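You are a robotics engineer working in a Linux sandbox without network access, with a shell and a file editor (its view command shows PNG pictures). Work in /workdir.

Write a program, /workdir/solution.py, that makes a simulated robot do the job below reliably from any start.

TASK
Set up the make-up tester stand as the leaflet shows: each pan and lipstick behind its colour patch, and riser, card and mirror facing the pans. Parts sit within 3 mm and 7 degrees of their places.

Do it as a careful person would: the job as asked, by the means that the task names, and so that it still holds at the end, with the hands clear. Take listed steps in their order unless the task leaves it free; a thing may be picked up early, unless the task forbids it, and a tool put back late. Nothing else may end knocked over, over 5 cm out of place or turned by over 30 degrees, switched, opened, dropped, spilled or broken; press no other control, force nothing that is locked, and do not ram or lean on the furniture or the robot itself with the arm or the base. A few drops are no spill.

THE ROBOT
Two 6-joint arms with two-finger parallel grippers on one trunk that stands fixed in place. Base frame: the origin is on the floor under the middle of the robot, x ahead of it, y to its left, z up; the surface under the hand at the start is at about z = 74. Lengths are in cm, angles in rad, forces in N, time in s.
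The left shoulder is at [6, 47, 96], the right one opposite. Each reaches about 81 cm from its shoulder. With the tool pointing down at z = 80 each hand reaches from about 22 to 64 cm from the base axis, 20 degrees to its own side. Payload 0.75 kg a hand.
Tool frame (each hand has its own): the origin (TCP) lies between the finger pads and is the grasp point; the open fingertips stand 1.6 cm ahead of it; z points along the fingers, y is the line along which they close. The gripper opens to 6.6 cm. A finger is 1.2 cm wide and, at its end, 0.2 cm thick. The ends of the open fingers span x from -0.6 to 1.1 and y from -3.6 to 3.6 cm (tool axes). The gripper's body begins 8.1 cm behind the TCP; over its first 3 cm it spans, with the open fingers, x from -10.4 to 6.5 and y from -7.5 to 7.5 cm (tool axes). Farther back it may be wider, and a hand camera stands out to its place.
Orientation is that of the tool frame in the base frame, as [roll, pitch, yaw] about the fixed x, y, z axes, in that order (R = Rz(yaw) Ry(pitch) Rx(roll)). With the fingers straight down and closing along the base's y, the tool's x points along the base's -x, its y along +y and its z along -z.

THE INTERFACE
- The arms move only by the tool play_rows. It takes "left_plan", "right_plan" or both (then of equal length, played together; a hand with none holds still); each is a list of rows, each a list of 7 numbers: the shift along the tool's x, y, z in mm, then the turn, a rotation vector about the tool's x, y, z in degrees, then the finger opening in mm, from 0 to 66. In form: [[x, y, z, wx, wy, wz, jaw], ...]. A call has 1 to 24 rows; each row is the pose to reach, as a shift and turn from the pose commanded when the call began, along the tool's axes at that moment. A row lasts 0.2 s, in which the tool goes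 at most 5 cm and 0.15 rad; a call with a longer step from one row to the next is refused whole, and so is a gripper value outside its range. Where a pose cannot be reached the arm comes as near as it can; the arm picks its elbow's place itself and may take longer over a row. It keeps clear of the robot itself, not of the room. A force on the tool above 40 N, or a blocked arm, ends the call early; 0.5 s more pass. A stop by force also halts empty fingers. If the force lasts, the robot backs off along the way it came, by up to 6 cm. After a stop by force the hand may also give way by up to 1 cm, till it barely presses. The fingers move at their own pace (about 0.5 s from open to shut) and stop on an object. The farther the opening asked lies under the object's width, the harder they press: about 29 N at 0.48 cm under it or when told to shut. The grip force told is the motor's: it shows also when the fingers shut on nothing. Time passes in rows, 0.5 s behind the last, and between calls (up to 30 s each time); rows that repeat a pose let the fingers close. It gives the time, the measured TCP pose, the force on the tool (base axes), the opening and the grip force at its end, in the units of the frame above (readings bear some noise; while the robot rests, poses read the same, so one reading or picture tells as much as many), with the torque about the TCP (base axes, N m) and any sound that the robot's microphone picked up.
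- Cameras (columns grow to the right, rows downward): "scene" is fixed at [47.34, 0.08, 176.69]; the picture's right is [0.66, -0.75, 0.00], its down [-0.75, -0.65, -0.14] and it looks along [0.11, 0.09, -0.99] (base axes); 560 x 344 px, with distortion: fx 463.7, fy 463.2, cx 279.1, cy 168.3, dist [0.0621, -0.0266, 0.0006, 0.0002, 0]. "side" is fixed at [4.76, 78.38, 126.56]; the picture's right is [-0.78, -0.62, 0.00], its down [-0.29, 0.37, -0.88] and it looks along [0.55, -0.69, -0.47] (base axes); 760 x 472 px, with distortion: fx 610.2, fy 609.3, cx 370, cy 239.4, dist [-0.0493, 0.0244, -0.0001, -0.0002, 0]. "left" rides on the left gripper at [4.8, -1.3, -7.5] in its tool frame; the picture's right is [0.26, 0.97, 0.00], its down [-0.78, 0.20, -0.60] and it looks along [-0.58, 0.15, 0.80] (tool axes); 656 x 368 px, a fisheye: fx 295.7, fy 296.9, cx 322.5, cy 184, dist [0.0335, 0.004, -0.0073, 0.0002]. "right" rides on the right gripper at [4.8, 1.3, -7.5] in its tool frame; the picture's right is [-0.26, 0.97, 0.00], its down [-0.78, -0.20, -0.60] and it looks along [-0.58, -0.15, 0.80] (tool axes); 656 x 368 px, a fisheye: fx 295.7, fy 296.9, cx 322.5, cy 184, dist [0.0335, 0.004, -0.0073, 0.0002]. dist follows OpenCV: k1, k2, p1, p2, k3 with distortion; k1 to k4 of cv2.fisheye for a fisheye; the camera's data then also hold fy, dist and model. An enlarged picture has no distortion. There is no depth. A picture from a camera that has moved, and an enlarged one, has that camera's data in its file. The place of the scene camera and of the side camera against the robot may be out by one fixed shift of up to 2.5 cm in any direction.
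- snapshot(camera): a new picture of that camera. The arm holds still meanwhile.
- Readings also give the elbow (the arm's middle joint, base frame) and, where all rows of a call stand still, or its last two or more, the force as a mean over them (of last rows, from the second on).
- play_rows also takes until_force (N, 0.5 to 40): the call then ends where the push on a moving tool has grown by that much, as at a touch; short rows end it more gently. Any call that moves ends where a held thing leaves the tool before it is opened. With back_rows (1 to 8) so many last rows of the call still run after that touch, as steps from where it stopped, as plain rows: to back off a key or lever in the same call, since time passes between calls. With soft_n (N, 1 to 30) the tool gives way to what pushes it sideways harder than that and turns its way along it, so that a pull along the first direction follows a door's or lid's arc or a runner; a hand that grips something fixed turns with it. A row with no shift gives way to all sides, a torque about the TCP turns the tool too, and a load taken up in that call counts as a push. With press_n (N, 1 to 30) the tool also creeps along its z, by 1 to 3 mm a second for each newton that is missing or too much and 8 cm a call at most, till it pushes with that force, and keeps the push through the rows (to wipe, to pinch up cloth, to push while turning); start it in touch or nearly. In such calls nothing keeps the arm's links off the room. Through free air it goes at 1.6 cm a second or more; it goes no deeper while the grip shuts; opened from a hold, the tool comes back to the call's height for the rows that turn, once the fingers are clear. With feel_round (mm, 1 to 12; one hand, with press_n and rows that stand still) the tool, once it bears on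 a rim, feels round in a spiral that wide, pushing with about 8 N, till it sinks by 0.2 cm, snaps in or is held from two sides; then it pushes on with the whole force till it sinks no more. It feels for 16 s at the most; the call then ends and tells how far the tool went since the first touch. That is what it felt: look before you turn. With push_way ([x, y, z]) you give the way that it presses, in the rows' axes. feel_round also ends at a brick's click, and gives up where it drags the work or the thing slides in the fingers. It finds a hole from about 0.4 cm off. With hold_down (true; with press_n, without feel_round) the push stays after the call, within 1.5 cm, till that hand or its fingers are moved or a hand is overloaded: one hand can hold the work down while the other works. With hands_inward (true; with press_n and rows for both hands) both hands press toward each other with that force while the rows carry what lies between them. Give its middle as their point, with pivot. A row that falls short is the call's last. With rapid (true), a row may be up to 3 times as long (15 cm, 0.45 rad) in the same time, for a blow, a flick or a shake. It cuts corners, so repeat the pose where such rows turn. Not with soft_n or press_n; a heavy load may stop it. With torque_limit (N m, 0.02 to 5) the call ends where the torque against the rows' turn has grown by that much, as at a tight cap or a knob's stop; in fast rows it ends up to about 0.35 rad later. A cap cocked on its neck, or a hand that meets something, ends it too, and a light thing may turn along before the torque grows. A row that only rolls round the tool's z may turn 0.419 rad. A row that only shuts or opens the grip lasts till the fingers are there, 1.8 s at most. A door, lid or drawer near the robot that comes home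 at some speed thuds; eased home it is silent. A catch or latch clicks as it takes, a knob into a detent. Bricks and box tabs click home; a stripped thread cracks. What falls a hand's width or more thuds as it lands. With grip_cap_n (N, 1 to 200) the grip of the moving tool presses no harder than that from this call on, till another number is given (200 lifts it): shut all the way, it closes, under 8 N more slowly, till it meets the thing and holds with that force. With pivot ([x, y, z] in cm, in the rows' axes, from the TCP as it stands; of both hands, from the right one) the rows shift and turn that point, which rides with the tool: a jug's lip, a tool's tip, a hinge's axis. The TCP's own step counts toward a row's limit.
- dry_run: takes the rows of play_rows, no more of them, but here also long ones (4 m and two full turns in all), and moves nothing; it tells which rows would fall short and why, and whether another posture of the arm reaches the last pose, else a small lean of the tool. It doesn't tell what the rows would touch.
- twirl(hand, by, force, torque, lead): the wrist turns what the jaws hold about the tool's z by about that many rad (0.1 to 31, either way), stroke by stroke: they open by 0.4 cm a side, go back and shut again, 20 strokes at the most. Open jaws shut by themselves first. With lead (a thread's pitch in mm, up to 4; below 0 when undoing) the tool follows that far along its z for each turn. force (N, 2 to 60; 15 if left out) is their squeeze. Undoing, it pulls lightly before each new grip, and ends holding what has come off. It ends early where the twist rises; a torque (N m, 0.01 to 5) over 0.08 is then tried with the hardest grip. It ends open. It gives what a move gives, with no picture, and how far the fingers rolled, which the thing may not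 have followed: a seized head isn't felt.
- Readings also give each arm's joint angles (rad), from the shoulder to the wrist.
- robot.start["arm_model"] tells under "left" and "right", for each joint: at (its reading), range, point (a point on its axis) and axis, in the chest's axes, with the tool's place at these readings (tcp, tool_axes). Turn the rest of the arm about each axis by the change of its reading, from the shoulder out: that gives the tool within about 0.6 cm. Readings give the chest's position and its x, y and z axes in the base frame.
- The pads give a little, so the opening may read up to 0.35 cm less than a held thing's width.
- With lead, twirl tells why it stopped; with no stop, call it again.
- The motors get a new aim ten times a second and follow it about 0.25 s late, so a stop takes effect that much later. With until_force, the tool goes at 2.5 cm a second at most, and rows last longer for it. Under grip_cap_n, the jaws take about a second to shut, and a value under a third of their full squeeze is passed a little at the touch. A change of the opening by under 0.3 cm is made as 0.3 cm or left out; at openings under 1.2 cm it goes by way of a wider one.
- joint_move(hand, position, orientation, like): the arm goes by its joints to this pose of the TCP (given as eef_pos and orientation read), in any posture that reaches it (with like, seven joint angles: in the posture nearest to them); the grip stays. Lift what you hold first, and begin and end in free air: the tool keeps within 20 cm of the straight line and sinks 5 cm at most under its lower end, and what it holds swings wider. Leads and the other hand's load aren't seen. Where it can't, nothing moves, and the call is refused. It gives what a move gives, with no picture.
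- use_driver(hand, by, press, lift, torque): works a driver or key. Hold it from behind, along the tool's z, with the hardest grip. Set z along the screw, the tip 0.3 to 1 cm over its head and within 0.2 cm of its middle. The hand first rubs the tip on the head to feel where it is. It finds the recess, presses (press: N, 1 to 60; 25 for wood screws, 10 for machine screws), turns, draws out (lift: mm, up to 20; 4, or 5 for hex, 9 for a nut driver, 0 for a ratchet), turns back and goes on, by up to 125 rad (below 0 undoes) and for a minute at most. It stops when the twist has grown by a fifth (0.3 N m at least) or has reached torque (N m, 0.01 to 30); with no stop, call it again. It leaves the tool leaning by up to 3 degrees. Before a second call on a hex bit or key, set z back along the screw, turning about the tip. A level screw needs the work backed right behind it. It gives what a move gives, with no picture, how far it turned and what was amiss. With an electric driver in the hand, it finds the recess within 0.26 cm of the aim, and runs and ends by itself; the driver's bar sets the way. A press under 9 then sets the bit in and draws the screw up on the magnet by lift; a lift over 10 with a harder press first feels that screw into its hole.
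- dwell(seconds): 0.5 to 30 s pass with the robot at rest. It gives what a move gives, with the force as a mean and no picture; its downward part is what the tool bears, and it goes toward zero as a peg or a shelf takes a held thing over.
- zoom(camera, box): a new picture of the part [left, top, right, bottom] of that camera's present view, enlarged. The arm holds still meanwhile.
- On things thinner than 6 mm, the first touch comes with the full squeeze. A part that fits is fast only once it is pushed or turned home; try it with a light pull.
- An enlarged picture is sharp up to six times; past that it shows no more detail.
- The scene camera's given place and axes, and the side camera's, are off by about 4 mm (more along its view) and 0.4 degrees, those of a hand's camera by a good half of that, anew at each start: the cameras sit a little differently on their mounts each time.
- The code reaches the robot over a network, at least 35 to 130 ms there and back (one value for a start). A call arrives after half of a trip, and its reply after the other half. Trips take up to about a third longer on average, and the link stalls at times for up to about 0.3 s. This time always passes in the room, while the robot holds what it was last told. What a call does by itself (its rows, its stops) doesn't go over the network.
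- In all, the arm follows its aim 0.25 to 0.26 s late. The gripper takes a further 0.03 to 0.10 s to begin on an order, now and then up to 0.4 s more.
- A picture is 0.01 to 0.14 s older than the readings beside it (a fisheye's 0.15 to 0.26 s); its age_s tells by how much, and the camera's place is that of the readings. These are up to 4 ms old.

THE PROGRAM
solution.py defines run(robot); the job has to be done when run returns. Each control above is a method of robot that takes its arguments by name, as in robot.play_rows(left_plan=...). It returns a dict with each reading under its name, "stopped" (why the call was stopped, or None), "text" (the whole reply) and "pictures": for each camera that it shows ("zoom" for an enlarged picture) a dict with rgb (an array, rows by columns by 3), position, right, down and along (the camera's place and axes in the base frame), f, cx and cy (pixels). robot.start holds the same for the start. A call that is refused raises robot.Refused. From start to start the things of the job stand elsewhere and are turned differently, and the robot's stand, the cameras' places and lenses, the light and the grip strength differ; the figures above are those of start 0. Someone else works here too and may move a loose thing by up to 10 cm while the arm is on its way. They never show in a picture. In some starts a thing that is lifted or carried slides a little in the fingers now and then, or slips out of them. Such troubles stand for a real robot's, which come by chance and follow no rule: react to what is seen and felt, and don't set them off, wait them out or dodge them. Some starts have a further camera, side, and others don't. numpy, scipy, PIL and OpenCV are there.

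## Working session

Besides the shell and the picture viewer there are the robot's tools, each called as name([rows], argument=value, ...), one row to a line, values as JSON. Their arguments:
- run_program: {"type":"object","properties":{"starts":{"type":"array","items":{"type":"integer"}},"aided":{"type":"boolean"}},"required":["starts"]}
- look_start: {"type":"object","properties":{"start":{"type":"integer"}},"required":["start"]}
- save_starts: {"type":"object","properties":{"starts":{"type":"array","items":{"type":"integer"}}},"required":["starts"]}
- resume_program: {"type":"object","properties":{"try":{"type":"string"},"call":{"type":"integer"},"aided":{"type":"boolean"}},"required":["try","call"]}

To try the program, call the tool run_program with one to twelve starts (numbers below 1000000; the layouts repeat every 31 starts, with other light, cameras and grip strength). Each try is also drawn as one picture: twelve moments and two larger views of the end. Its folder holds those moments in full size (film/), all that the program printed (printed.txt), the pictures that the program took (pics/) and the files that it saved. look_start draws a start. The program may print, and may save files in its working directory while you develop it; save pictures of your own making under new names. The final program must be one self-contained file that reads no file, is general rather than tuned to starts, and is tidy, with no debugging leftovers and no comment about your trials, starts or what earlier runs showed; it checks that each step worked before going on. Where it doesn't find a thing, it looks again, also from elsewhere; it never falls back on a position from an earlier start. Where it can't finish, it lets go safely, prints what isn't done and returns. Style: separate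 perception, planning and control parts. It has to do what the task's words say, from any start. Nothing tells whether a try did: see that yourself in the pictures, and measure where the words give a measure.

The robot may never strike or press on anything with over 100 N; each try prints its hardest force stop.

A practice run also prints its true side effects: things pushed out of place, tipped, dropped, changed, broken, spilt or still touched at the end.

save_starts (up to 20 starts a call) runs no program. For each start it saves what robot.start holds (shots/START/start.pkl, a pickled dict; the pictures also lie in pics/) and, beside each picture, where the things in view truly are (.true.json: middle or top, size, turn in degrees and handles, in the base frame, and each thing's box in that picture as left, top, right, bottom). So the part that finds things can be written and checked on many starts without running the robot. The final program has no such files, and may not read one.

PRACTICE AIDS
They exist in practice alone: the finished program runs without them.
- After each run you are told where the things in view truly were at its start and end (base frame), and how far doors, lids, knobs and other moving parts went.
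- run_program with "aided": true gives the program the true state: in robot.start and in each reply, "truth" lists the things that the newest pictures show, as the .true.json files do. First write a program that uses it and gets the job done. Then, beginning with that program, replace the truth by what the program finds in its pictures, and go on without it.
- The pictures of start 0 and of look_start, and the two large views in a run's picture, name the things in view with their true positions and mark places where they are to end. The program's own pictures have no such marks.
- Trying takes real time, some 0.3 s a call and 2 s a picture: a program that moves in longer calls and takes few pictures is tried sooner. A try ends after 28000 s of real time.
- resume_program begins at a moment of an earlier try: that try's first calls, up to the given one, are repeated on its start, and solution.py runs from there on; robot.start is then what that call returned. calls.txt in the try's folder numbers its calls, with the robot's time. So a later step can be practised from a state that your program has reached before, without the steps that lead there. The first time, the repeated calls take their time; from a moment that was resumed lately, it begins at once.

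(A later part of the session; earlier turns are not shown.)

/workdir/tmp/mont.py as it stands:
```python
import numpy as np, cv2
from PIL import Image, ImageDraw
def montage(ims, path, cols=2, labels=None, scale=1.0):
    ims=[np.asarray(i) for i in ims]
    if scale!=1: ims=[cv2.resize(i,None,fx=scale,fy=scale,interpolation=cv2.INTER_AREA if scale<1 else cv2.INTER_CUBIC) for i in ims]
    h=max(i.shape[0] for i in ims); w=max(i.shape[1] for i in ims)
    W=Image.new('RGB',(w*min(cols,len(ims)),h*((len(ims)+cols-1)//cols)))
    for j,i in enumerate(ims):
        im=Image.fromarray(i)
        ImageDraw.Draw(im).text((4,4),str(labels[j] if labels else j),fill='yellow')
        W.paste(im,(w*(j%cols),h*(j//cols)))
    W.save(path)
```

View /workdir/tmp/m.png

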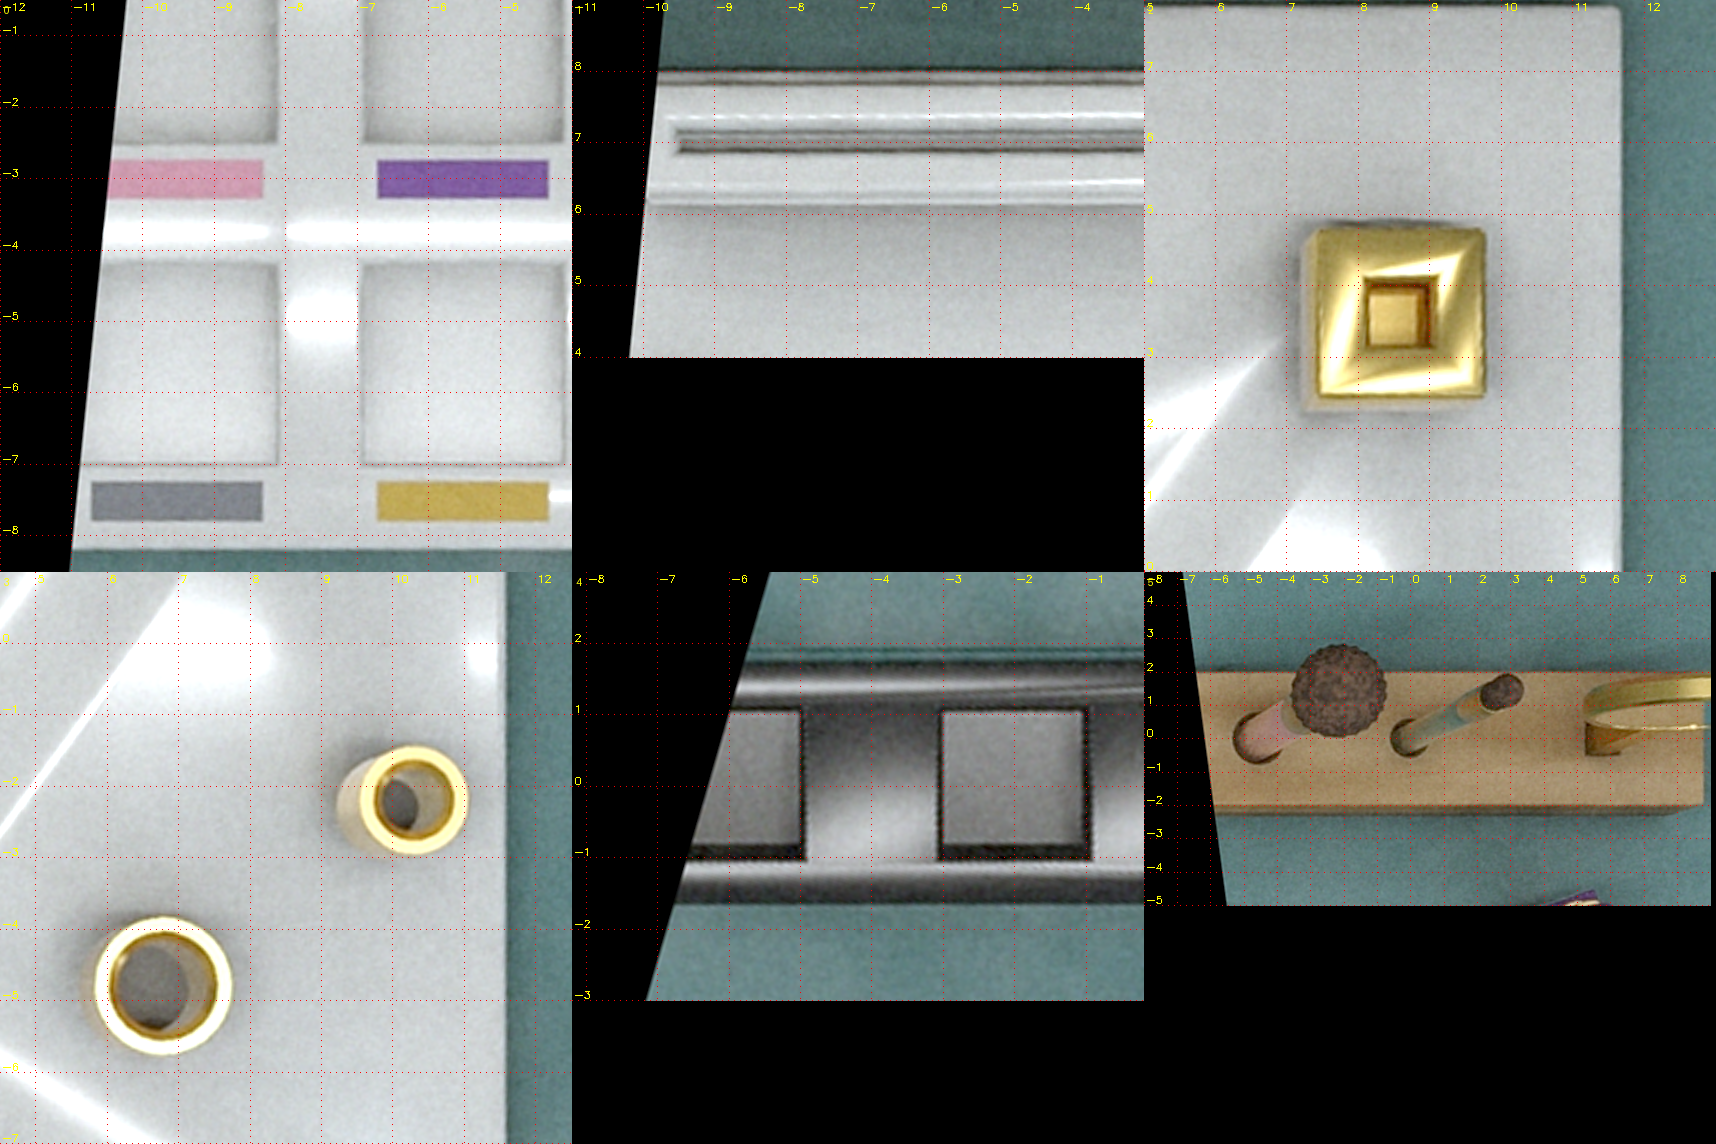

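```bash
cd /workdir && cat build.py && ls src tmp runs && cat src/p00_head.py src/p10_geometry.py
```

```text
import glob,sys
src=''.join(open(f).read() for f in sorted(glob.glob('/workdir/src/p*.py')))
open(sys.argv[1] if len(sys.argv)>1 else '/workdir/tmp/sol.py','w').write(src.rstrip()+'\n')
runs:
003_start0
004_start0
005_start0
006_start21
006_start22
007_start0
008_start1
008_start29

src:
p00_head.py
p10_geometry.py
p30_vision.py

tmp:
D.pkl
__pycache__
b1.py
b2.py
bundle0.pkl
bundle1.pkl
dbg.py
ex.py
geo.py
kin.py
m.png
mont.py
rect.py
rect2.py
scenes0.png
scenes1.png
scenes2.png
sol.py
"""Sets up the make-up tester stand in the order of its leaflet."""
import itertools
from dataclasses import dataclass, field

import cv2
import numpy as np
from scipy.optimize import linear_sum_assignment
from scipy.spatial import ConvexHull
from scipy.spatial.transform import Rotation

TABLE_Z = 74.0

# Colour of a top face under white balance, then the range of shading that it shows.
COLOURS = {
    'table': ((0.39, 0.57, 0.58), 0.25, 1.3),
    'white': ((1.00, 1.00, 1.00), 0.4, 1.7),
    'black': ((0.20, 0.21, 0.21), 0.1, 1.4),
    'brass': ((0.95, 0.78, 0.36), 0.3, 1.5),
    'wood': ((0.85, 0.65, 0.42), 0.25, 1.2),
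    'blue': ((0.26, 0.43, 0.77), 0.3, 1.3),
    'brown': ((0.50, 0.34, 0.24), 0.3, 1.3),
    'gold': ((0.92, 0.75, 0.30), 0.3, 1.3),
    'green': ((0.30, 0.63, 0.36), 0.3, 1.3),
    'grey': ((0.49, 0.51, 0.53), 0.3, 1.3),
    'orange': ((0.96, 0.55, 0.25), 0.3, 1.3),
    'pink': ((0.96, 0.65, 0.77), 0.3, 1.3),
    'purple': ((0.52, 0.33, 0.70), 0.3, 1.3),
    'red': ((0.80, 0.22, 0.24), 0.3, 1.3),
    'rose': ((0.92, 0.50, 0.68), 0.3, 1.3),
    'card': ((0.95, 0.72, 0.82), 0.35, 1.2),
    'petrol': ((0.20, 0.50, 0.52), 0.25, 1.2),
    'hair': ((0.42, 0.33, 0.27), 0.3, 1.3),
}
COLOUR_INDEX = {name: index for index, name in enumerate(COLOURS)}


# ---------------------------------------------------------------------------
# Geometry: poses are 4 x 4 matrices, lengths are in cm
# ---------------------------------------------------------------------------

def rigid(rotation=None, shift=(0, 0, 0)):
    pose = np.eye(4)
    if rotation is not None:
        pose[:3, :3] = rotation
    pose[:3, 3] = shift
    return pose


def rotation_of(vector):
    return cv2.Rodrigues(np.asarray(vector, float))[0]


def vector_of(rotation):
    return Rotation.from_matrix(rotation[:3, :3]).as_rotvec()


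def shifted(x=0.0, y=0.0, z=0.0):
    return rigid(None, (x, y, z))


def turned(axis, degrees):
    return rigid(rotation_of(np.eye(3)['xyz'.index(axis)] * np.radians(degrees)))


def standing(x, y, yaw, z=TABLE_Z):
    return shifted(x, y, z) @ turned('z', yaw)


def inverse(pose):
    return rigid(pose[:3, :3].T, -pose[:3, :3].T @ pose[:3, 3])


def carry(pose, points):
    return np.asarray(points, float) @ pose[:3, :3].T + pose[:3, 3]


def twist(six):
    """The pose with the shift six[:3] and the rotation vector six[3:]."""
    return rigid(rotation_of(six[3:]), six[:3])


def six_of(pose):
    return np.r_[pose[:3, 3], vector_of(pose)]


def between(start, end, share):
    turn = rotation_of(share * vector_of(start[:3, :3].T @ end[:3, :3]))
    return rigid(start[:3, :3] @ turn, start[:3, 3] + share * (end[:3, 3] - start[:3, 3]))


def yaw_of(pose):
    return np.degrees(np.arctan2(pose[1, 0] - pose[0, 1], pose[0, 0] + pose[1, 1]))


def lean_of(pose):
    return np.degrees(np.arccos(np.clip(pose[2, 2], -1, 1)))


def wrapped(degrees, period=360):
    return (degrees + period / 2) % period - period / 2


def length(vectors):
    return np.linalg.norm(vectors, axis=-1)


def unit(vectors):
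    return vectors / np.maximum(length(vectors), 1e-9)[..., None]


class Solid:
    """A convex body of one colour."""

    def __init__(self, colour, points, outlined=True):
        self.colour, self.outlined = colour, outlined
        self.points = np.asarray(points, float)
        self.hull = ConvexHull(self.points)
        self.planes = np.unique(self.hull.equations.round(6) + 0.0, axis=0)

    def edges(self):
        """Each edge as its two ends and the normals of its two faces."""
        normals = self.hull.equations[:, :3]
        for face, neighbours in enumerate(self.hull.neighbors):
            for corner, other in enumerate(neighbours):
                if other > face and normals[face] @ normals[other] < 0.9999:
                    ends = self.points[np.delete(self.hull.simplices[face], corner)]
                    yield ends[0], ends[1], normals[face], normals[other]


def block(colour, width, depth, low, high, at=(0, 0), outlined=True):
    corners = [(at[0] + a * width / 2, at[1] + b * depth / 2, z)
               for a in (-1, 1) for b in (-1, 1) for z in (low, high)]
    return Solid(colour, corners, outlined)


def circle(radius, sides=20):
    angles = np.arange(sides) * 2 * np.pi / sides
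    return radius * np.column_stack([np.cos(angles), np.sin(angles)])


def lathed(colour, profile, at=(0, 0), outlined=True):
    """A round body about an upright axis; profile lists (radius, height)."""
    return Solid(colour, [(*(point + at), z) for radius, z in profile for point in circle(radius)], outlined)


def rectangle(width, depth):
    return np.array([(-1, -1), (1, -1), (1, 1), (-1, 1)]) * (width / 2, depth / 2)


class Mark:
    """A flat convex outline on a face: a print or a hole. It lies in the x-y plane of its pose."""

    def __init__(self, colour, ground, outline, pose):
        self.colour, self.ground = colour, ground
        self.points = carry(pose, np.column_stack([outline, np.zeros(len(outline))]))
        self.normal = pose[:3, 2]


class Shape:
    """Solids and marks, with points sampled along all their edges."""

    def __init__(self, solids, marks=(), step=0.25):
        self.solids, self.marks = list(solids), list(marks)
        rows = []
        for solid in self.solids:
            if solid.outlined:
                rows += [(*edge, solid.colour, None) for edge in solid.edges()]
        for mark in self.marks:
            for start, end in zip(mark.points, np.roll(mark.points, -1, axis=0)):
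                outward = unit(np.cross(end - start, mark.normal))
                rows.append((start, end, mark.normal, outward, mark.colour, mark.ground))
        samples = []
        for start, end, first, second, colour, ground in rows:
            count = max(1, round(length(end - start) / step))
            for share in (np.arange(count) + 0.5) / count:
                samples.append([*(start + share * (end - start)), *unit(end - start), *first, *second,
                                COLOUR_INDEX[colour], COLOUR_INDEX.get(ground, -1)])
        samples = np.array(samples).reshape(-1, 14)
        self.edge_points, self.edge_ways, self.first, self.second = np.split(samples[:, :12], 4, axis=1)
        self.inner, self.outer = samples[:, 12:].T.astype(int)
        self.points = np.vstack([solid.points for solid in self.solids])
        low, high = self.points.min(0), self.points.max(0)
        self.middle, self.radius = (low + high) / 2, length(high - low) / 2

    def first_hit(self, origin, rays):
        """How far along each ray (of unit length) the shape is met, and the colour there."""
        depth, colour = np.full(len(rays), np.inf), np.full(len(rays), -1)
        along = rays @ (self.middle - origin)
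        near = np.flatnonzero(length(self.middle - origin) ** 2 - along ** 2 < self.radius ** 2)
        for solid in self.solids if len(near) else ():
            slope = rays[near] @ solid.planes[:, :3].T
            slope[np.abs(slope) < 1e-12] = 1e-12
            reach = -(solid.planes[:, :3] @ origin + solid.planes[:, 3]) / slope
            entry = np.where(slope < 0, reach, 0).max(1)
            hit = (entry > 0) & (entry < np.where(slope > 0, reach, np.inf).min(1)) & (entry < depth[near])
            depth[near[hit]], colour[near[hit]] = entry[hit], COLOUR_INDEX[solid.colour]
        for mark in self.marks if len(near) else ():
            height = (origin - mark.points[0]) @ mark.normal
            if height > 0:
                reach = height / np.maximum(-rays[near] @ mark.normal, 1e-9)
                inward = np.cross(mark.normal, np.roll(mark.points, -1, axis=0) - mark.points)
                inside = (origin + reach[:, None] * rays[near]) @ inward.T > (mark.points * inward).sum(1)
                colour[near[inside.all(1) & (np.abs(reach - depth[near]) < 0.05)]] = COLOUR_INDEX[mark.colour]
        return depth, colour

    def distance(self, points):
        """A lower bound of each point's distance from the shape; below 0 inside it."""
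        return np.min([(points @ solid.planes[:, :3].T + solid.planes[:, 3]).max(-1)
                       for solid in self.solids], axis=0)
```

```bash
cd /workdir && cat src/p30_vision.py
```

```text
# ---------------------------------------------------------------------------
# Perception: pictures, and fitting known shapes to their edges
# ---------------------------------------------------------------------------

PALETTE = np.array([rgb for rgb, _, _ in COLOURS.values()], np.float32)
SHADES = np.array([shades for _, *shades in COLOURS.values()], np.float32)


def colour_misfit(pixels, colour):
    """How unlike each pixel is to any shade of the colour with this index; about 1 at the limit."""
    rgb, shades = PALETTE[colour], SHADES[colour]
    shade = np.clip((pixels * rgb).sum(-1) / (rgb * rgb).sum(-1), shades[..., 0], shades[..., 1])
    return length(pixels - shade[..., None] * rgb) / (0.025 + 0.07 * length(pixels))


def table_balance(rgb):
    """The gains that give the table its known colour, or None if too little of it shows."""
    pixels = cv2.blur(rgb.astype(np.float32), (5, 5))[::3, ::3].reshape(-1, 3)
    red, green, blue = pixels.T
    table = (green > 1.22 * red) & (blue > 1.17 * red) & (green > 35) & (np.abs(green - blue) < 0.16 * green)
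    if table.mean() < 0.04:
        return None
    lit = pixels[table & (green >= np.percentile(green[table], 30))]
    return PALETTE[COLOUR_INDEX['table']] / np.median(lit, axis=0)


class View:
    """A picture with its lens; pose leads from the camera's axes to the world's."""

    def __init__(self, picture, fallback_gains=None):
        axes = np.column_stack([picture['right'], picture['down'], picture['along']])
        self.told_pose = rigid(Rotation.from_matrix(axes).as_matrix(), picture['position'])
        self.pose = self.told_pose
        self.focal = np.array([picture['f'], picture.get('fy', picture['f'])])
        self.centre = np.array([picture['cx'], picture['cy']])
        self.fisheye = picture.get('model') == 'fisheye'
        self.dist = np.array(picture.get('dist', np.zeros(5)))
        self.rgb = picture['rgb']
        self.size = np.array(self.rgb.shape[1::-1])
        self.gains = table_balance(self.rgb)
        if self.gains is None:
            self.gains = fallback_gains if fallback_gains is not None else 1 / np.percentile(self.rgb, 90)
        self.image = (self.rgb * self.gains).astype(np.float32)
        self.smooth = cv2.GaussianBlur(self.image, (0, 0), 1.0)
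        self.maps = {}

    def lens(self, points):
        """Pixels of points given in the camera's axes."""
        flat, depth = points[..., :2], points[..., 2]
        if self.fisheye:
            angle = np.arctan2(length(flat), depth)
            bent = angle * np.polyval([*self.dist[::-1], 1], np.minimum(angle, 1.4) ** 2)
            return unit(flat) * bent[..., None] * self.focal + self.centre
        flat = flat / np.maximum(depth, 1e-3)[..., None]
        k1, k2, _, _, k3 = self.dist
        scale = np.polyval([k3, k2, k1, 1], np.minimum((flat ** 2).sum(-1), 1.5))
        return flat * scale[..., None] * self.focal + self.centre

    def pixels(self, points):
        return self.lens(carry(inverse(self.pose), points))

    def shows(self, pixels, margin=3):
        inside = ((pixels >= margin) & (pixels < self.size - margin)).all(-1)
        return inside & (length(pixels - self.centre) < 1.08 * self.focal[0]) if self.fisheye else inside

    def sample(self, pixels, image=None):
        """The colours at an array of pixels."""
        image = self.smooth if image is None else image
        flat = pixels.reshape(-1, 2).astype(np.float32)
        padded = np.resize(flat, (len(flat) // 1024 + 1, 1024, 2)) if len(flat) else np.zeros((1, 1, 2), np.float32)
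        values = cv2.remap(image, padded, None, cv2.INTER_LINEAR, borderMode=cv2.BORDER_REPLICATE)
        return values.reshape(-1, *image.shape[2:])[:len(flat)].reshape(*pixels.shape[:-1], *image.shape[2:])


def cast(origin, rays, bodies):
    """Depth and colour of what each ray meets among bodies, which lists (shape, pose)."""
    depth, colour = np.full(len(rays), np.inf), np.full(len(rays), -1)
    for shape, pose in bodies:
        hit, its_colour = shape.first_hit(carry(inverse(pose), origin), rays @ pose[:3, :3])
        nearer = hit < depth
        depth[nearer], colour[nearer] = hit[nearer], its_colour[nearer]
    return depth, colour


@dataclass
class Outline:
    """The points of a shape's edges that a view should show, in the shape's own axes."""
    points: np.ndarray
    outward: np.ndarray
    ways: np.ndarray
    inner: np.ndarray
    outer: np.ndarray


def visible_outline(view, shape, pose, others):
    eye = carry(inverse(pose), view.pose[:3, 3])
    sight = unit(shape.edge_points - eye)
    first, second = (sight * shape.first).sum(1), (sight * shape.second).sum(1)
    printed = shape.outer >= 0
    chosen = np.where(printed, first < -0.15, first * second < 0)
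    chosen &= view.shows(view.pixels(carry(pose, shape.edge_points)))
    chosen &= np.abs((sight * shape.edge_ways).sum(1)) < 0.95
    points, ways, sight, printed = shape.edge_points[chosen], shape.edge_ways[chosen], sight[chosen], printed[chosen]
    outward = unit(np.cross(ways, sight))
    away = np.where(printed[:, None], shape.second[chosen], shape.first[chosen] + shape.second[chosen])
    outward *= np.sign((outward * away).sum(1))[:, None]
    reach = length(points - eye)
    rays = [unit(sight + side * outward * 1.5 / view.focal[0]) @ pose[:3, :3].T for side in (0, 1, -1)]
    depth, colour = cast(view.pose[:3, 3], np.vstack(rays), [(shape, pose), *others])
    depth, colour = depth.reshape(3, -1), colour.reshape(3, -1)
    inner = np.where(printed | (colour[2] < 0), shape.inner[chosen], colour[2])
    outer = colour[1]
    keep = (depth[0] > reach - 0.06) & (depth[1:] > reach - 0.6).all(0) & (inner != outer)
    return Outline(points[keep], outward[keep], ways[keep], inner[keep], outer[keep])


def find_edges(view, outline, pose, search):
    """Looks across the outline for the step from its inner to its outer colour.

    Gives the pixels found, the normals there and a weight from 0 to 1 for each.
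    """
    start, ahead, beside = (view.pixels(carry(pose, outline.points + 0.01 * step))
                            for step in (0, outline.ways, outline.outward))
    way = unit(ahead - start)
    normal = way[:, ::-1] * (1, -1)
    normal *= np.sign((normal * (beside - start)).sum(1))[:, None]
    steps = np.arange(-search - 4, search + 5)
    line = start[:, None] + steps[:, None] * normal[:, None]
    profile = np.mean([view.sample(line + side * way[:, None]) for side in (-1.5, 0, 1.5)], axis=0)
    inside = (profile[:, :-8] + profile[:, 1:-7] + profile[:, 2:-6]) / 3
    outside = (profile[:, 8:] + profile[:, 7:-1] + profile[:, 6:-2]) / 3
    step = outside - inside
    slope = ((profile[:, 5:-3] - profile[:, 3:-5]) * unit(step)).sum(-1)
    inner, outer = outline.inner[:, None], outline.outer[:, None]
    known = outer >= 0
    fits_inner, fits_outer = colour_misfit(inside, inner), colour_misfit(outside, outer)
    contrast = length(step) / (0.1 + 0.1 * length(inside + outside))
    score = (np.minimum(contrast, 1) / (1 + (fits_inner / 1.6) ** 4)
             * np.where(known, 0.35 + 0.65 / (1 + (fits_outer / 1.6) ** 4), 0.6)
             / (1 + np.exp(np.clip(3 * (fits_inner - colour_misfit(outside, inner)) + 1.5, -30, 30))))
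    peak = np.zeros_like(slope, bool)
    peak[:, 1:-1] = (slope[:, 1:-1] >= slope[:, :-2]) & (slope[:, 1:-1] > slope[:, 2:])
    score *= peak * view.shows(line[:, 4:-4])
    best = np.argmax(score * np.exp(-0.5 * (steps[4:-4] / search) ** 2), axis=1).clip(1, 2 * search - 1)
    rows = np.arange(len(best))
    before, at, after = (slope[rows, best + side] for side in (-1, 0, 1))
    fraction = np.clip(0.5 * (before - after) / np.minimum(before - 2 * at + after, -1e-6), -0.5, 0.5)
    return start + (steps[4:-4][best] + fraction)[:, None] * normal, normal, score[rows, best]


def spread(x=0.0, y=0.0, z=0.0, rx=0.0, ry=0.0, rz=0.0):
    """How far a pose may be off: columns of shifts (cm) and turns (given in degrees)."""
    sizes = np.r_[x, y, z, np.radians([rx, ry, rz])]
    return np.diag(sizes)[:, sizes > 0]


def moved_spread(columns, frame):
    """A spread given in the axes of frame, in the axes in which frame itself is given."""
    turn = frame[:3, :3] @ columns[3:]
    return np.vstack([frame[:3, :3] @ columns[:3] + np.cross(frame[:3, 3], turn.T).T, turn])


@dataclass
class Fit:
    """A shape's pose, free within spread (its own axes), and how well the picture bears it out."""
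    shape: Shape
    pose: np.ndarray
    spread: np.ndarray = field(default_factory=spread)
    seen: int = 0
    share: float = 0.0
    doubt: np.ndarray = None


def fit_shapes(view, fits, others=(), riders=(), camera_spread=None, searches=(10, 6, 3, 3)):
    """Moves the shapes, and the camera within camera_spread (its own axes), onto the picture's edges.

    others are bodies that stand in the world, riders are bodies given in the camera's axes.
    Gives the camera's remaining covariance.
    """
    spreads = [spread() if camera_spread is None else camera_spread, *(fit.spread for fit in fits)]
    bounds = np.cumsum([0, *(columns.shape[1] for columns in spreads)])
    slots = [slice(*pair) for pair in zip(bounds, bounds[1:])]
    origins, state = [view.pose, *(fit.pose for fit in fits)], np.zeros(bounds[-1])
    information = np.eye(len(state))
    for search in searches:
        around = [*others, *((shape, view.pose @ pose) for shape, pose in riders)]
        found = []
        for fit in fits:
            rest = [(other.shape, other.pose) for other in fits if other is not fit]
            outline = visible_outline(view, fit.shape, fit.pose, around + rest)
            found.append((outline.points, *find_edges(view, outline, fit.pose, search)))
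        for tolerance in np.geomspace(0.8 * search, max(0.3 * search, 0.8), 4):
            information, pull = np.eye(len(state)), -state
            for index, (fit, (points, pixels, normal, weight)) in enumerate(zip(fits, found), 1):
                to_camera = inverse(view.pose) @ fit.pose
                seen = carry(to_camera, points)
                miss = ((pixels - view.lens(seen)) * normal).sum(1)
                slope = np.column_stack([((view.lens(seen + 1e-3 * axis) - view.lens(seen)) * normal).sum(1) / 1e-3
                                         for axis in np.eye(3)])
                own_slope = slope @ to_camera[:3, :3]
                jacobian = np.zeros((len(points), len(state)))
                jacobian[:, slots[0]] = -np.hstack([slope, np.cross(seen, slope)]) @ spreads[0]
                jacobian[:, slots[index]] = np.hstack([own_slope, np.cross(points, own_slope)]) @ spreads[index]
                trust = weight / (1 + (miss / tolerance) ** 2) ** 2 / (1.2 * tolerance) ** 2
                information += jacobian.T @ (trust[:, None] * jacobian)
                pull += jacobian.T @ (trust * miss)
                fit.seen = len(points)
                fit.share = np.mean((weight > 0.2) & (np.abs(miss) < 1.6)) if len(points) else 0.0
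            state += np.linalg.solve(information, pull)
            poses = [origin @ twist(columns @ state[slot]) for origin, columns, slot in zip(origins, spreads, slots)]
            view.pose = poses[0]
            for fit, pose in zip(fits, poses[1:]):
                fit.pose = pose
    covariance = np.linalg.inv(information)
    doubts = [columns @ covariance[slot, slot] @ columns.T for columns, slot in zip(spreads, slots)]
    for fit, doubt in zip(fits, doubts[1:]):
        fit.doubt = np.sqrt(np.diag(doubt))
    return doubts[0]


def likeness(view, colour):
    """A map from 0 to 1 of where the picture has the colour with this index."""
    if colour not in view.maps:
        view.maps[colour] = 1 / (1 + (colour_misfit(view.smooth, colour) / 1.1) ** 4).astype(np.float32)
    return view.maps[colour]


def slide(view, shape, pose, reach, band, others=()):
    """The best level shift of the shape within reach, judged by the colours just in and outside its outline."""
    outline = visible_outline(view, shape, pose, others)
    if len(outline.points) < 8:
        return 0.0, pose
    chosen = np.unique(np.linspace(0, len(outline.points) - 1, 90).astype(int))
    offsets = np.linspace(-reach, reach, 2 * int(np.ceil(reach / band)) + 1)
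    shifts = np.array([(x, y, 0) for x in offsets for y in offsets])
    middle = carry(pose, shape.middle)
    slips = view.pixels(middle + shifts) - view.pixels(middle)
    total = np.zeros(len(shifts))
    for inner, outer in set(zip(outline.inner[chosen], outline.outer[chosen])):
        group = chosen[(outline.inner[chosen] == inner) & (outline.outer[chosen] == outer)]
        inside, outside = (view.pixels(carry(pose, outline.points[group] + side * outline.outward[group]))
                           + slips[:, None] for side in (-band, band))
        ground = likeness(view, outer if outer >= 0 else COLOUR_INDEX['table'])
        total += (view.sample(inside, likeness(view, inner)) * view.shows(inside)
                  * (1 - view.sample(outside, likeness(view, inner)))
                  * (1 + view.sample(outside, ground)) / 2).sum(1)
    best = np.argmax(total)
    return total[best] / max(len(chosen), 30), shifted(*shifts[best]) @ pose


def scan(view, shape, anchors, yaws, reach, band, others=(), count=4):
    """Where the shape may stand on the table near the anchors: the best few fits, the best first."""
    colour = likeness(view, COLOUR_INDEX[shape.solids[0].colour])
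    probe = np.linspace(-reach - band, reach + band, 17)
    probe = np.array([(x, y, shape.solids[0].points[:, 2].max()) for x in probe for y in probe])
    guesses = []
    for x, y in anchors:
        pixels = view.pixels(probe + (x, y, TABLE_Z))
        if (view.sample(pixels, colour) * view.shows(pixels) > 0.6).sum() >= 3:
            guesses += [slide(view, shape, standing(x, y, yaw), reach, band) for yaw in yaws]
    fits, tried = [], []
    for score, pose in sorted(guesses, key=lambda guess: -guess[0]):
        if len(fits) == count or score < 0.12:
            break
        if all(length(pose[:2, 3] - old[:2, 3]) > 1.5 or abs(wrapped(yaw_of(pose) - yaw_of(old))) > 25 for old in tried):
            tried.append(pose)
            fits.append(Fit(shape, pose, spread(1, 1, rz=15)))
            fit_shapes(view, fits[-1:], others, searches=(8, 5, 3, 3))
    return sorted(fits, key=lambda fit: -fit.share * min(fit.seen, 20))
```

```bash
cd /workdir && cat tmp/ex.py tmp/kin.py tmp/geo.py tmp/dbg.py
```

```text
import numpy as np, time, os, pickle, cv2
from scipy.spatial.transform import Rotation as Rot
def pose(r, h):
    return np.array(r[h+'_eef_pos']), Rot.from_euler('xyz', r[h+'_orientation']).as_matrix()
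def down(yaw=0, pitch=0, roll=0):
    return (Rot.from_euler('z', yaw, degrees=True) * Rot.from_euler('y', pitch, degrees=True)* Rot.from_euler('x', roll, degrees=True)).as_matrix() @ np.diag([-1., 1, -1])
def project(c, P):
    P=np.atleast_2d(np.asarray(P,float))
    q=(P-c['position'])@np.array([c['right'],c['down'],c['along']]).T
    K=np.array([[c['f'],0,c['cx']],[0,c.get('fy',c['f']),c['cy']],[0,0,1]])
    if c.get('model')=='fisheye':
        return cv2.fisheye.projectPoints(q[None],np.zeros(3),np.zeros(3),K,np.array(c['dist']))[0][0]
    return cv2.projectPoints(q,np.zeros(3),np.zeros(3),K,np.array(c.get('dist',np.zeros(5))))[0][:,0]
class X:
    def __init__(s, robot):
        s.robot=robot; s.r=robot.start; s.log=[]; s.jaw={'left':66,'right':66}
    def move(s, h, p, R, jaw=None, rep=1, **kw):
        if jaw is not None: s.jaw[h]=jaw
        for _ in range(rep):
            p0, R0 = pose(s.r, h)
            d = R0.T @ (np.array(p) - p0) * 10
            w = Rot.from_matrix(R0.T @ R).as_rotvec(degrees=True)
            n = int(max(np.linalg.norm(d) / 30, np.linalg.norm(w) / 7, 1)) + 1
            rows = [[*(d * k / n), *(w * k / n), s.jaw[h]] for k in range(1, n + 1)]
            s.r = s.robot.play_rows(**{h + '_plan': [[float(x) for x in q] for q in rows]}, **kw)
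        if s.r['stopped']: print('stopped', s.r['stopped'])
    def rows(s,h,rows,**kw):
        s.r = s.robot.play_rows(**{h + '_plan': [[float(x) for x in q] for q in rows]}, **kw)
        if s.r['stopped']: print('stopped', s.r['stopped'])
        return s.r
    def keep(s, name, pic):
        s.log.append((name, dict(pic), {k: v for k, v in s.r.items() if k not in('pictures','text')}))
        return pic
    def snap(s, cam, name=None):
        return s.keep(name or cam, s.robot.snapshot(camera=cam)['pictures'][cam])
    def zoom(s, cam, box, name=None):
        return s.keep(name or cam+'_zoom', s.robot.zoom(camera=cam, box=[int(b) for b in box])['pictures']['zoom'])
    def zoom_at(s, cam, P, half, name=None):
        c=s.robot.start['pictures'][cam]
        u=project(c,P)[0]; r=half*c['f']/np.linalg.norm(np.array(P)-c['position'])
        h,w=c['rgb'].shape[:2]
        return s.zoom(cam,[max(u[0]-r,0),max(u[1]-r,0),min(u[0]+r,w),min(u[1]+r,h)],name)
    def save(s):
        pickle.dump(s.log, open('log.pkl', 'wb'))
import numpy as np
from scipy.spatial.transform import Rotation as Rot
IDX=[0,1,3,4,5,6]
class Kin:
    def __init__(s,m,chest=(0,0,96)):
        s.at=np.array(m['at'])[IDX]; s.pt=np.array(m['point'])[IDX]+chest; ax=np.array(m['axis'])[IDX]; s.ax=ax/np.linalg.norm(ax,axis=1)[:,None]
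        s.p=np.array(m['tcp'])+chest; s.R=Rot.from_matrix(np.array(m['tool_axes']).T).as_matrix(); s.rng=np.array(m['range'])[IDX]
    def fk(s,q):
        R=np.eye(3); t=np.zeros(3); A=[];P=[]
        for i in range(6):
            a=R@s.ax[i]; p=R@s.pt[i]+t; A.append(a);P.append(p)
            Q=Rot.from_rotvec(a*(q[i]-s.at[i])).as_matrix(); R=Q@R; t=Q@(t-p)+p
        p=R@s.p+t; A=np.array(A);P=np.array(P)
        return p,R@s.R,np.vstack([np.cross(A,p-P).T,A.T])
    def ik(s,p,R,q):
        q=np.array(q,float)
        for _ in range(30):
            a,B,J=s.fk(q); e=np.r_[p-a,Rot.from_matrix(R@B.T).as_rotvec()]
            d=np.linalg.solve(J,e); q+=d*min(1,0.3/np.abs(d).max().clip(1e-9))
            if np.abs(d).max()<1e-7: break
        return q
from dbg import *
G=dict(top=1.3,foot=0.2,pu=-3.5,pitch=4.0,pv0=-3.13,pv1=-7.63,pw=2.4,pd=0.55,pinu=-3.5,pins=6.0,pinv=3.4,pinr=0.35,pinh=0.8,
 su=8.55,sv=3.6,sw=2.4,sh=3.2,bu=6.8,bv=-4.8,br=0.95,bh=4.2,tu=10.3,tv=-2.15,tr=0.75,th=3.8,ru=-3.5,rv=7.0,rw=13,rd=1.5,rh=2.6,W=24,D=16.4,
 panw=2.7,panh=1.45,lw=1.9,lh=3.9,lcr=.72,lch=5.3,lbr=.58,ltop=7.3,Rw=16,Rd=3.4,Rh=2.8,Rp=3.8,Rpw=1.8,Rph=1.2,Rpz=1.7,
 hw=16,hd=3.6,hh=2.6,hu=0.3,b1r=.6,b1f=7.6,b1g=9.6,b1fr=.65,b2r=.4,b2f=8.7,b2g=10.6,b2fr=.43,b1h=1.25,b2h=.47,
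 mu=5.2,ms=.8,mz=9.7,mr=2.9,mt=.7,cw=12,ct=.3,c0=.4,c1=13.9,fw=10,fd=3.2,fh=.4,gd=1.3,gh=2.0)
G.update(top=1.6,foot=.15,pv0=-3,pv1=-7.5,pinv=3.5,su=8.6,sv=3.6,sh=3.6,th=4.2,rh=3.0,rv=7.1,lh=4.15,lch=5.55,Rp=4,Rpw=2,Rpz=1.75,hh=3.0,hd=3.9,hw=15.7,hu=1.0,b1f=8.2,b1g=10.2,b2f=9.2,b2g=11.2,mz=10.2,mu=5.6,ct=.3,c1=14.1,c0=.6,fd=4,fh=.6,gh=2.4,gd=1.5)
def base(g):
    t=g['top']
    S=[block('white',g['W'],g['D'],g['foot'],t),block('white',g['rw'],g['rd'],t,g['rh'],(g['ru'],g['rv'])),block('brass',g['sw'],g['sw'],t,g['sh'],(g['su'],g['sv'])),
       lathed('brass',[(g['br'],t),(g['br'],g['bh'])],(g['bu'],g['bv'])),lathed('brass',[(g['tr'],t),(g['tr'],g['th'])],(g['tu'],g['tv']))]
    S+=[lathed('brass',[(g['pinr'],t),(g['pinr'],t+g['pinh']-.2),(g['pinr']-.15,t+g['pinh'])],(g['pinu']+s*g['pins'],g['pinv'])) for s in(-1,1)]
    M=[Mark(c,'white',rectangle(g['pw'],g['pd']),shifted(g['pu']+(i-1.5)*g['pitch'],v,t+.005)) for v,row in((g['pv0'],['pink','purple','blue','green']),(g['pv1'],['grey','gold','orange','brown'])) for i,c in enumerate(row)]
    return Shape(S,M)
def pan(g,c): return Shape([block(c,g['panw'],g['panw'],0,g['panh'])],step=.15)
def lip(g,c): return Shape([block(c,g['lw'],g['lw'],0,g['lh']),lathed('brass',[(g['lcr'],g['lh']),(g['lcr'],g['lch'])]),lathed(c,[(g['lbr'],g['lch']),(g['lbr'],g['ltop']-1),(g['lbr']*.7,g['ltop']-.3),(.15,g['ltop'])])],step=.15)
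def riser(g): return Shape([block('black',g['Rw'],g['Rd'],0,g['Rh'])],[Mark(c,'black',rectangle(g['Rpw'],g['Rph']),shifted((i-1.5)*g['Rp'],-g['Rd']/2-.005,g['Rpz'])@turned('x',90)) for i,c in enumerate(['red','rose','orange','purple'])])
def holder(g): return Shape([block('wood',g['hw'],g['hd'],0,g['hh'],(g['hu'],0))])
def big(g): return Shape([lathed('pink',[(g['b1r'],.4),(g['b1r'],g['b1f'])]),lathed('brass',[(g['b1fr'],g['b1f']),(g['b1fr'],g['b1g'])]),lathed('hair',[(g['b1fr'],g['b1g']),(g['b1h']*.9,11),(g['b1h'],11.9),(g['b1h']*.8,12.8),(.3,13.3)])])
def slim(g): return Shape([lathed('petrol',[(g['b2r'],.4),(g['b2r'],g['b2f'])]),lathed('brass',[(g['b2fr'],g['b2f']),(g['b2fr'],g['b2g'])]),lathed('hair',[(g['b2fr'],g['b2g']),(g['b2h'],12),(.15,12.9)])])
def mirror(g): return Shape([block('brass',g['ms'],g['ms'],.4,g['mz']-g['mr']+.05),Solid('brass',[(x,s*g['mt']/2,g['mz']+z) for s in(-1,1) for x,z in circle(g['mr'],32)])])
def card(g): return Shape([block('card',g['cw'],g['ct'],g['c0'],g['c1'])])
def foot(g): return Shape([block('wood',g['fw'],g['fd'],0,g['fh']),block('wood',g['fw'],g['gd'],g['fh'],g['gh'])])
def cardfoot(g): return Shape(card(g).solids+foot(g).solids)
PANS=['pink','purple','blue','green','grey','gold','orange','brown']; LIPS=['red','rose','orange','purple']
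import sys; sys.path.insert(0,'/workdir/tmp')
import pickle, json, glob
from sol import *
from mont import montage
from PIL import Image
np.set_printoptions(precision=2,suppress=True,linewidth=170)
def overlay(view,bodies,others=(),scale=1,edges=True,gamma=0.8):
    im=np.uint8(255*np.clip(view.image/1.25,0,1)**gamma)
    im=cv2.resize(im,None,fx=scale,fy=scale,interpolation=cv2.INTER_CUBIC) if scale!=1 else im.copy()
    for i,(sh,po) in enumerate(bodies):
        o=visible_outline(view,sh,po,[b for j,b in enumerate(bodies) if j!=i]+list(others))
        if not len(o.points): continue
        u=view.pixels(carry(po,o.points)); px,n,w=find_edges(view,o,po,3)
        good=(w>0.2)&(np.abs(((px-u)*n).sum(1))<1.6)
        for p,g in zip((u+.5)*scale-.5,good):
            cv2.circle(im,(int(p[0]*16),int(p[1]*16)),10,(0,255,0) if g else (255,0,0),-1,cv2.LINE_AA,4)
    return im
def truth(i):
    T={}
    for c in ['scene','side','left','right']:
        for t in json.load(open(f'/workdir/shots/{i%31}/pics/000_{c}.true.json'))['things']: T[t['name']]=t
    return T
def tpose(t): return standing(*t['centre'][:2],t['yaw'])
def toolpose(r,h): return rigid(Rotation.from_euler('xyz',r[h+'_orientation']).as_matrix(),r[h+'_eef_pos'])
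```

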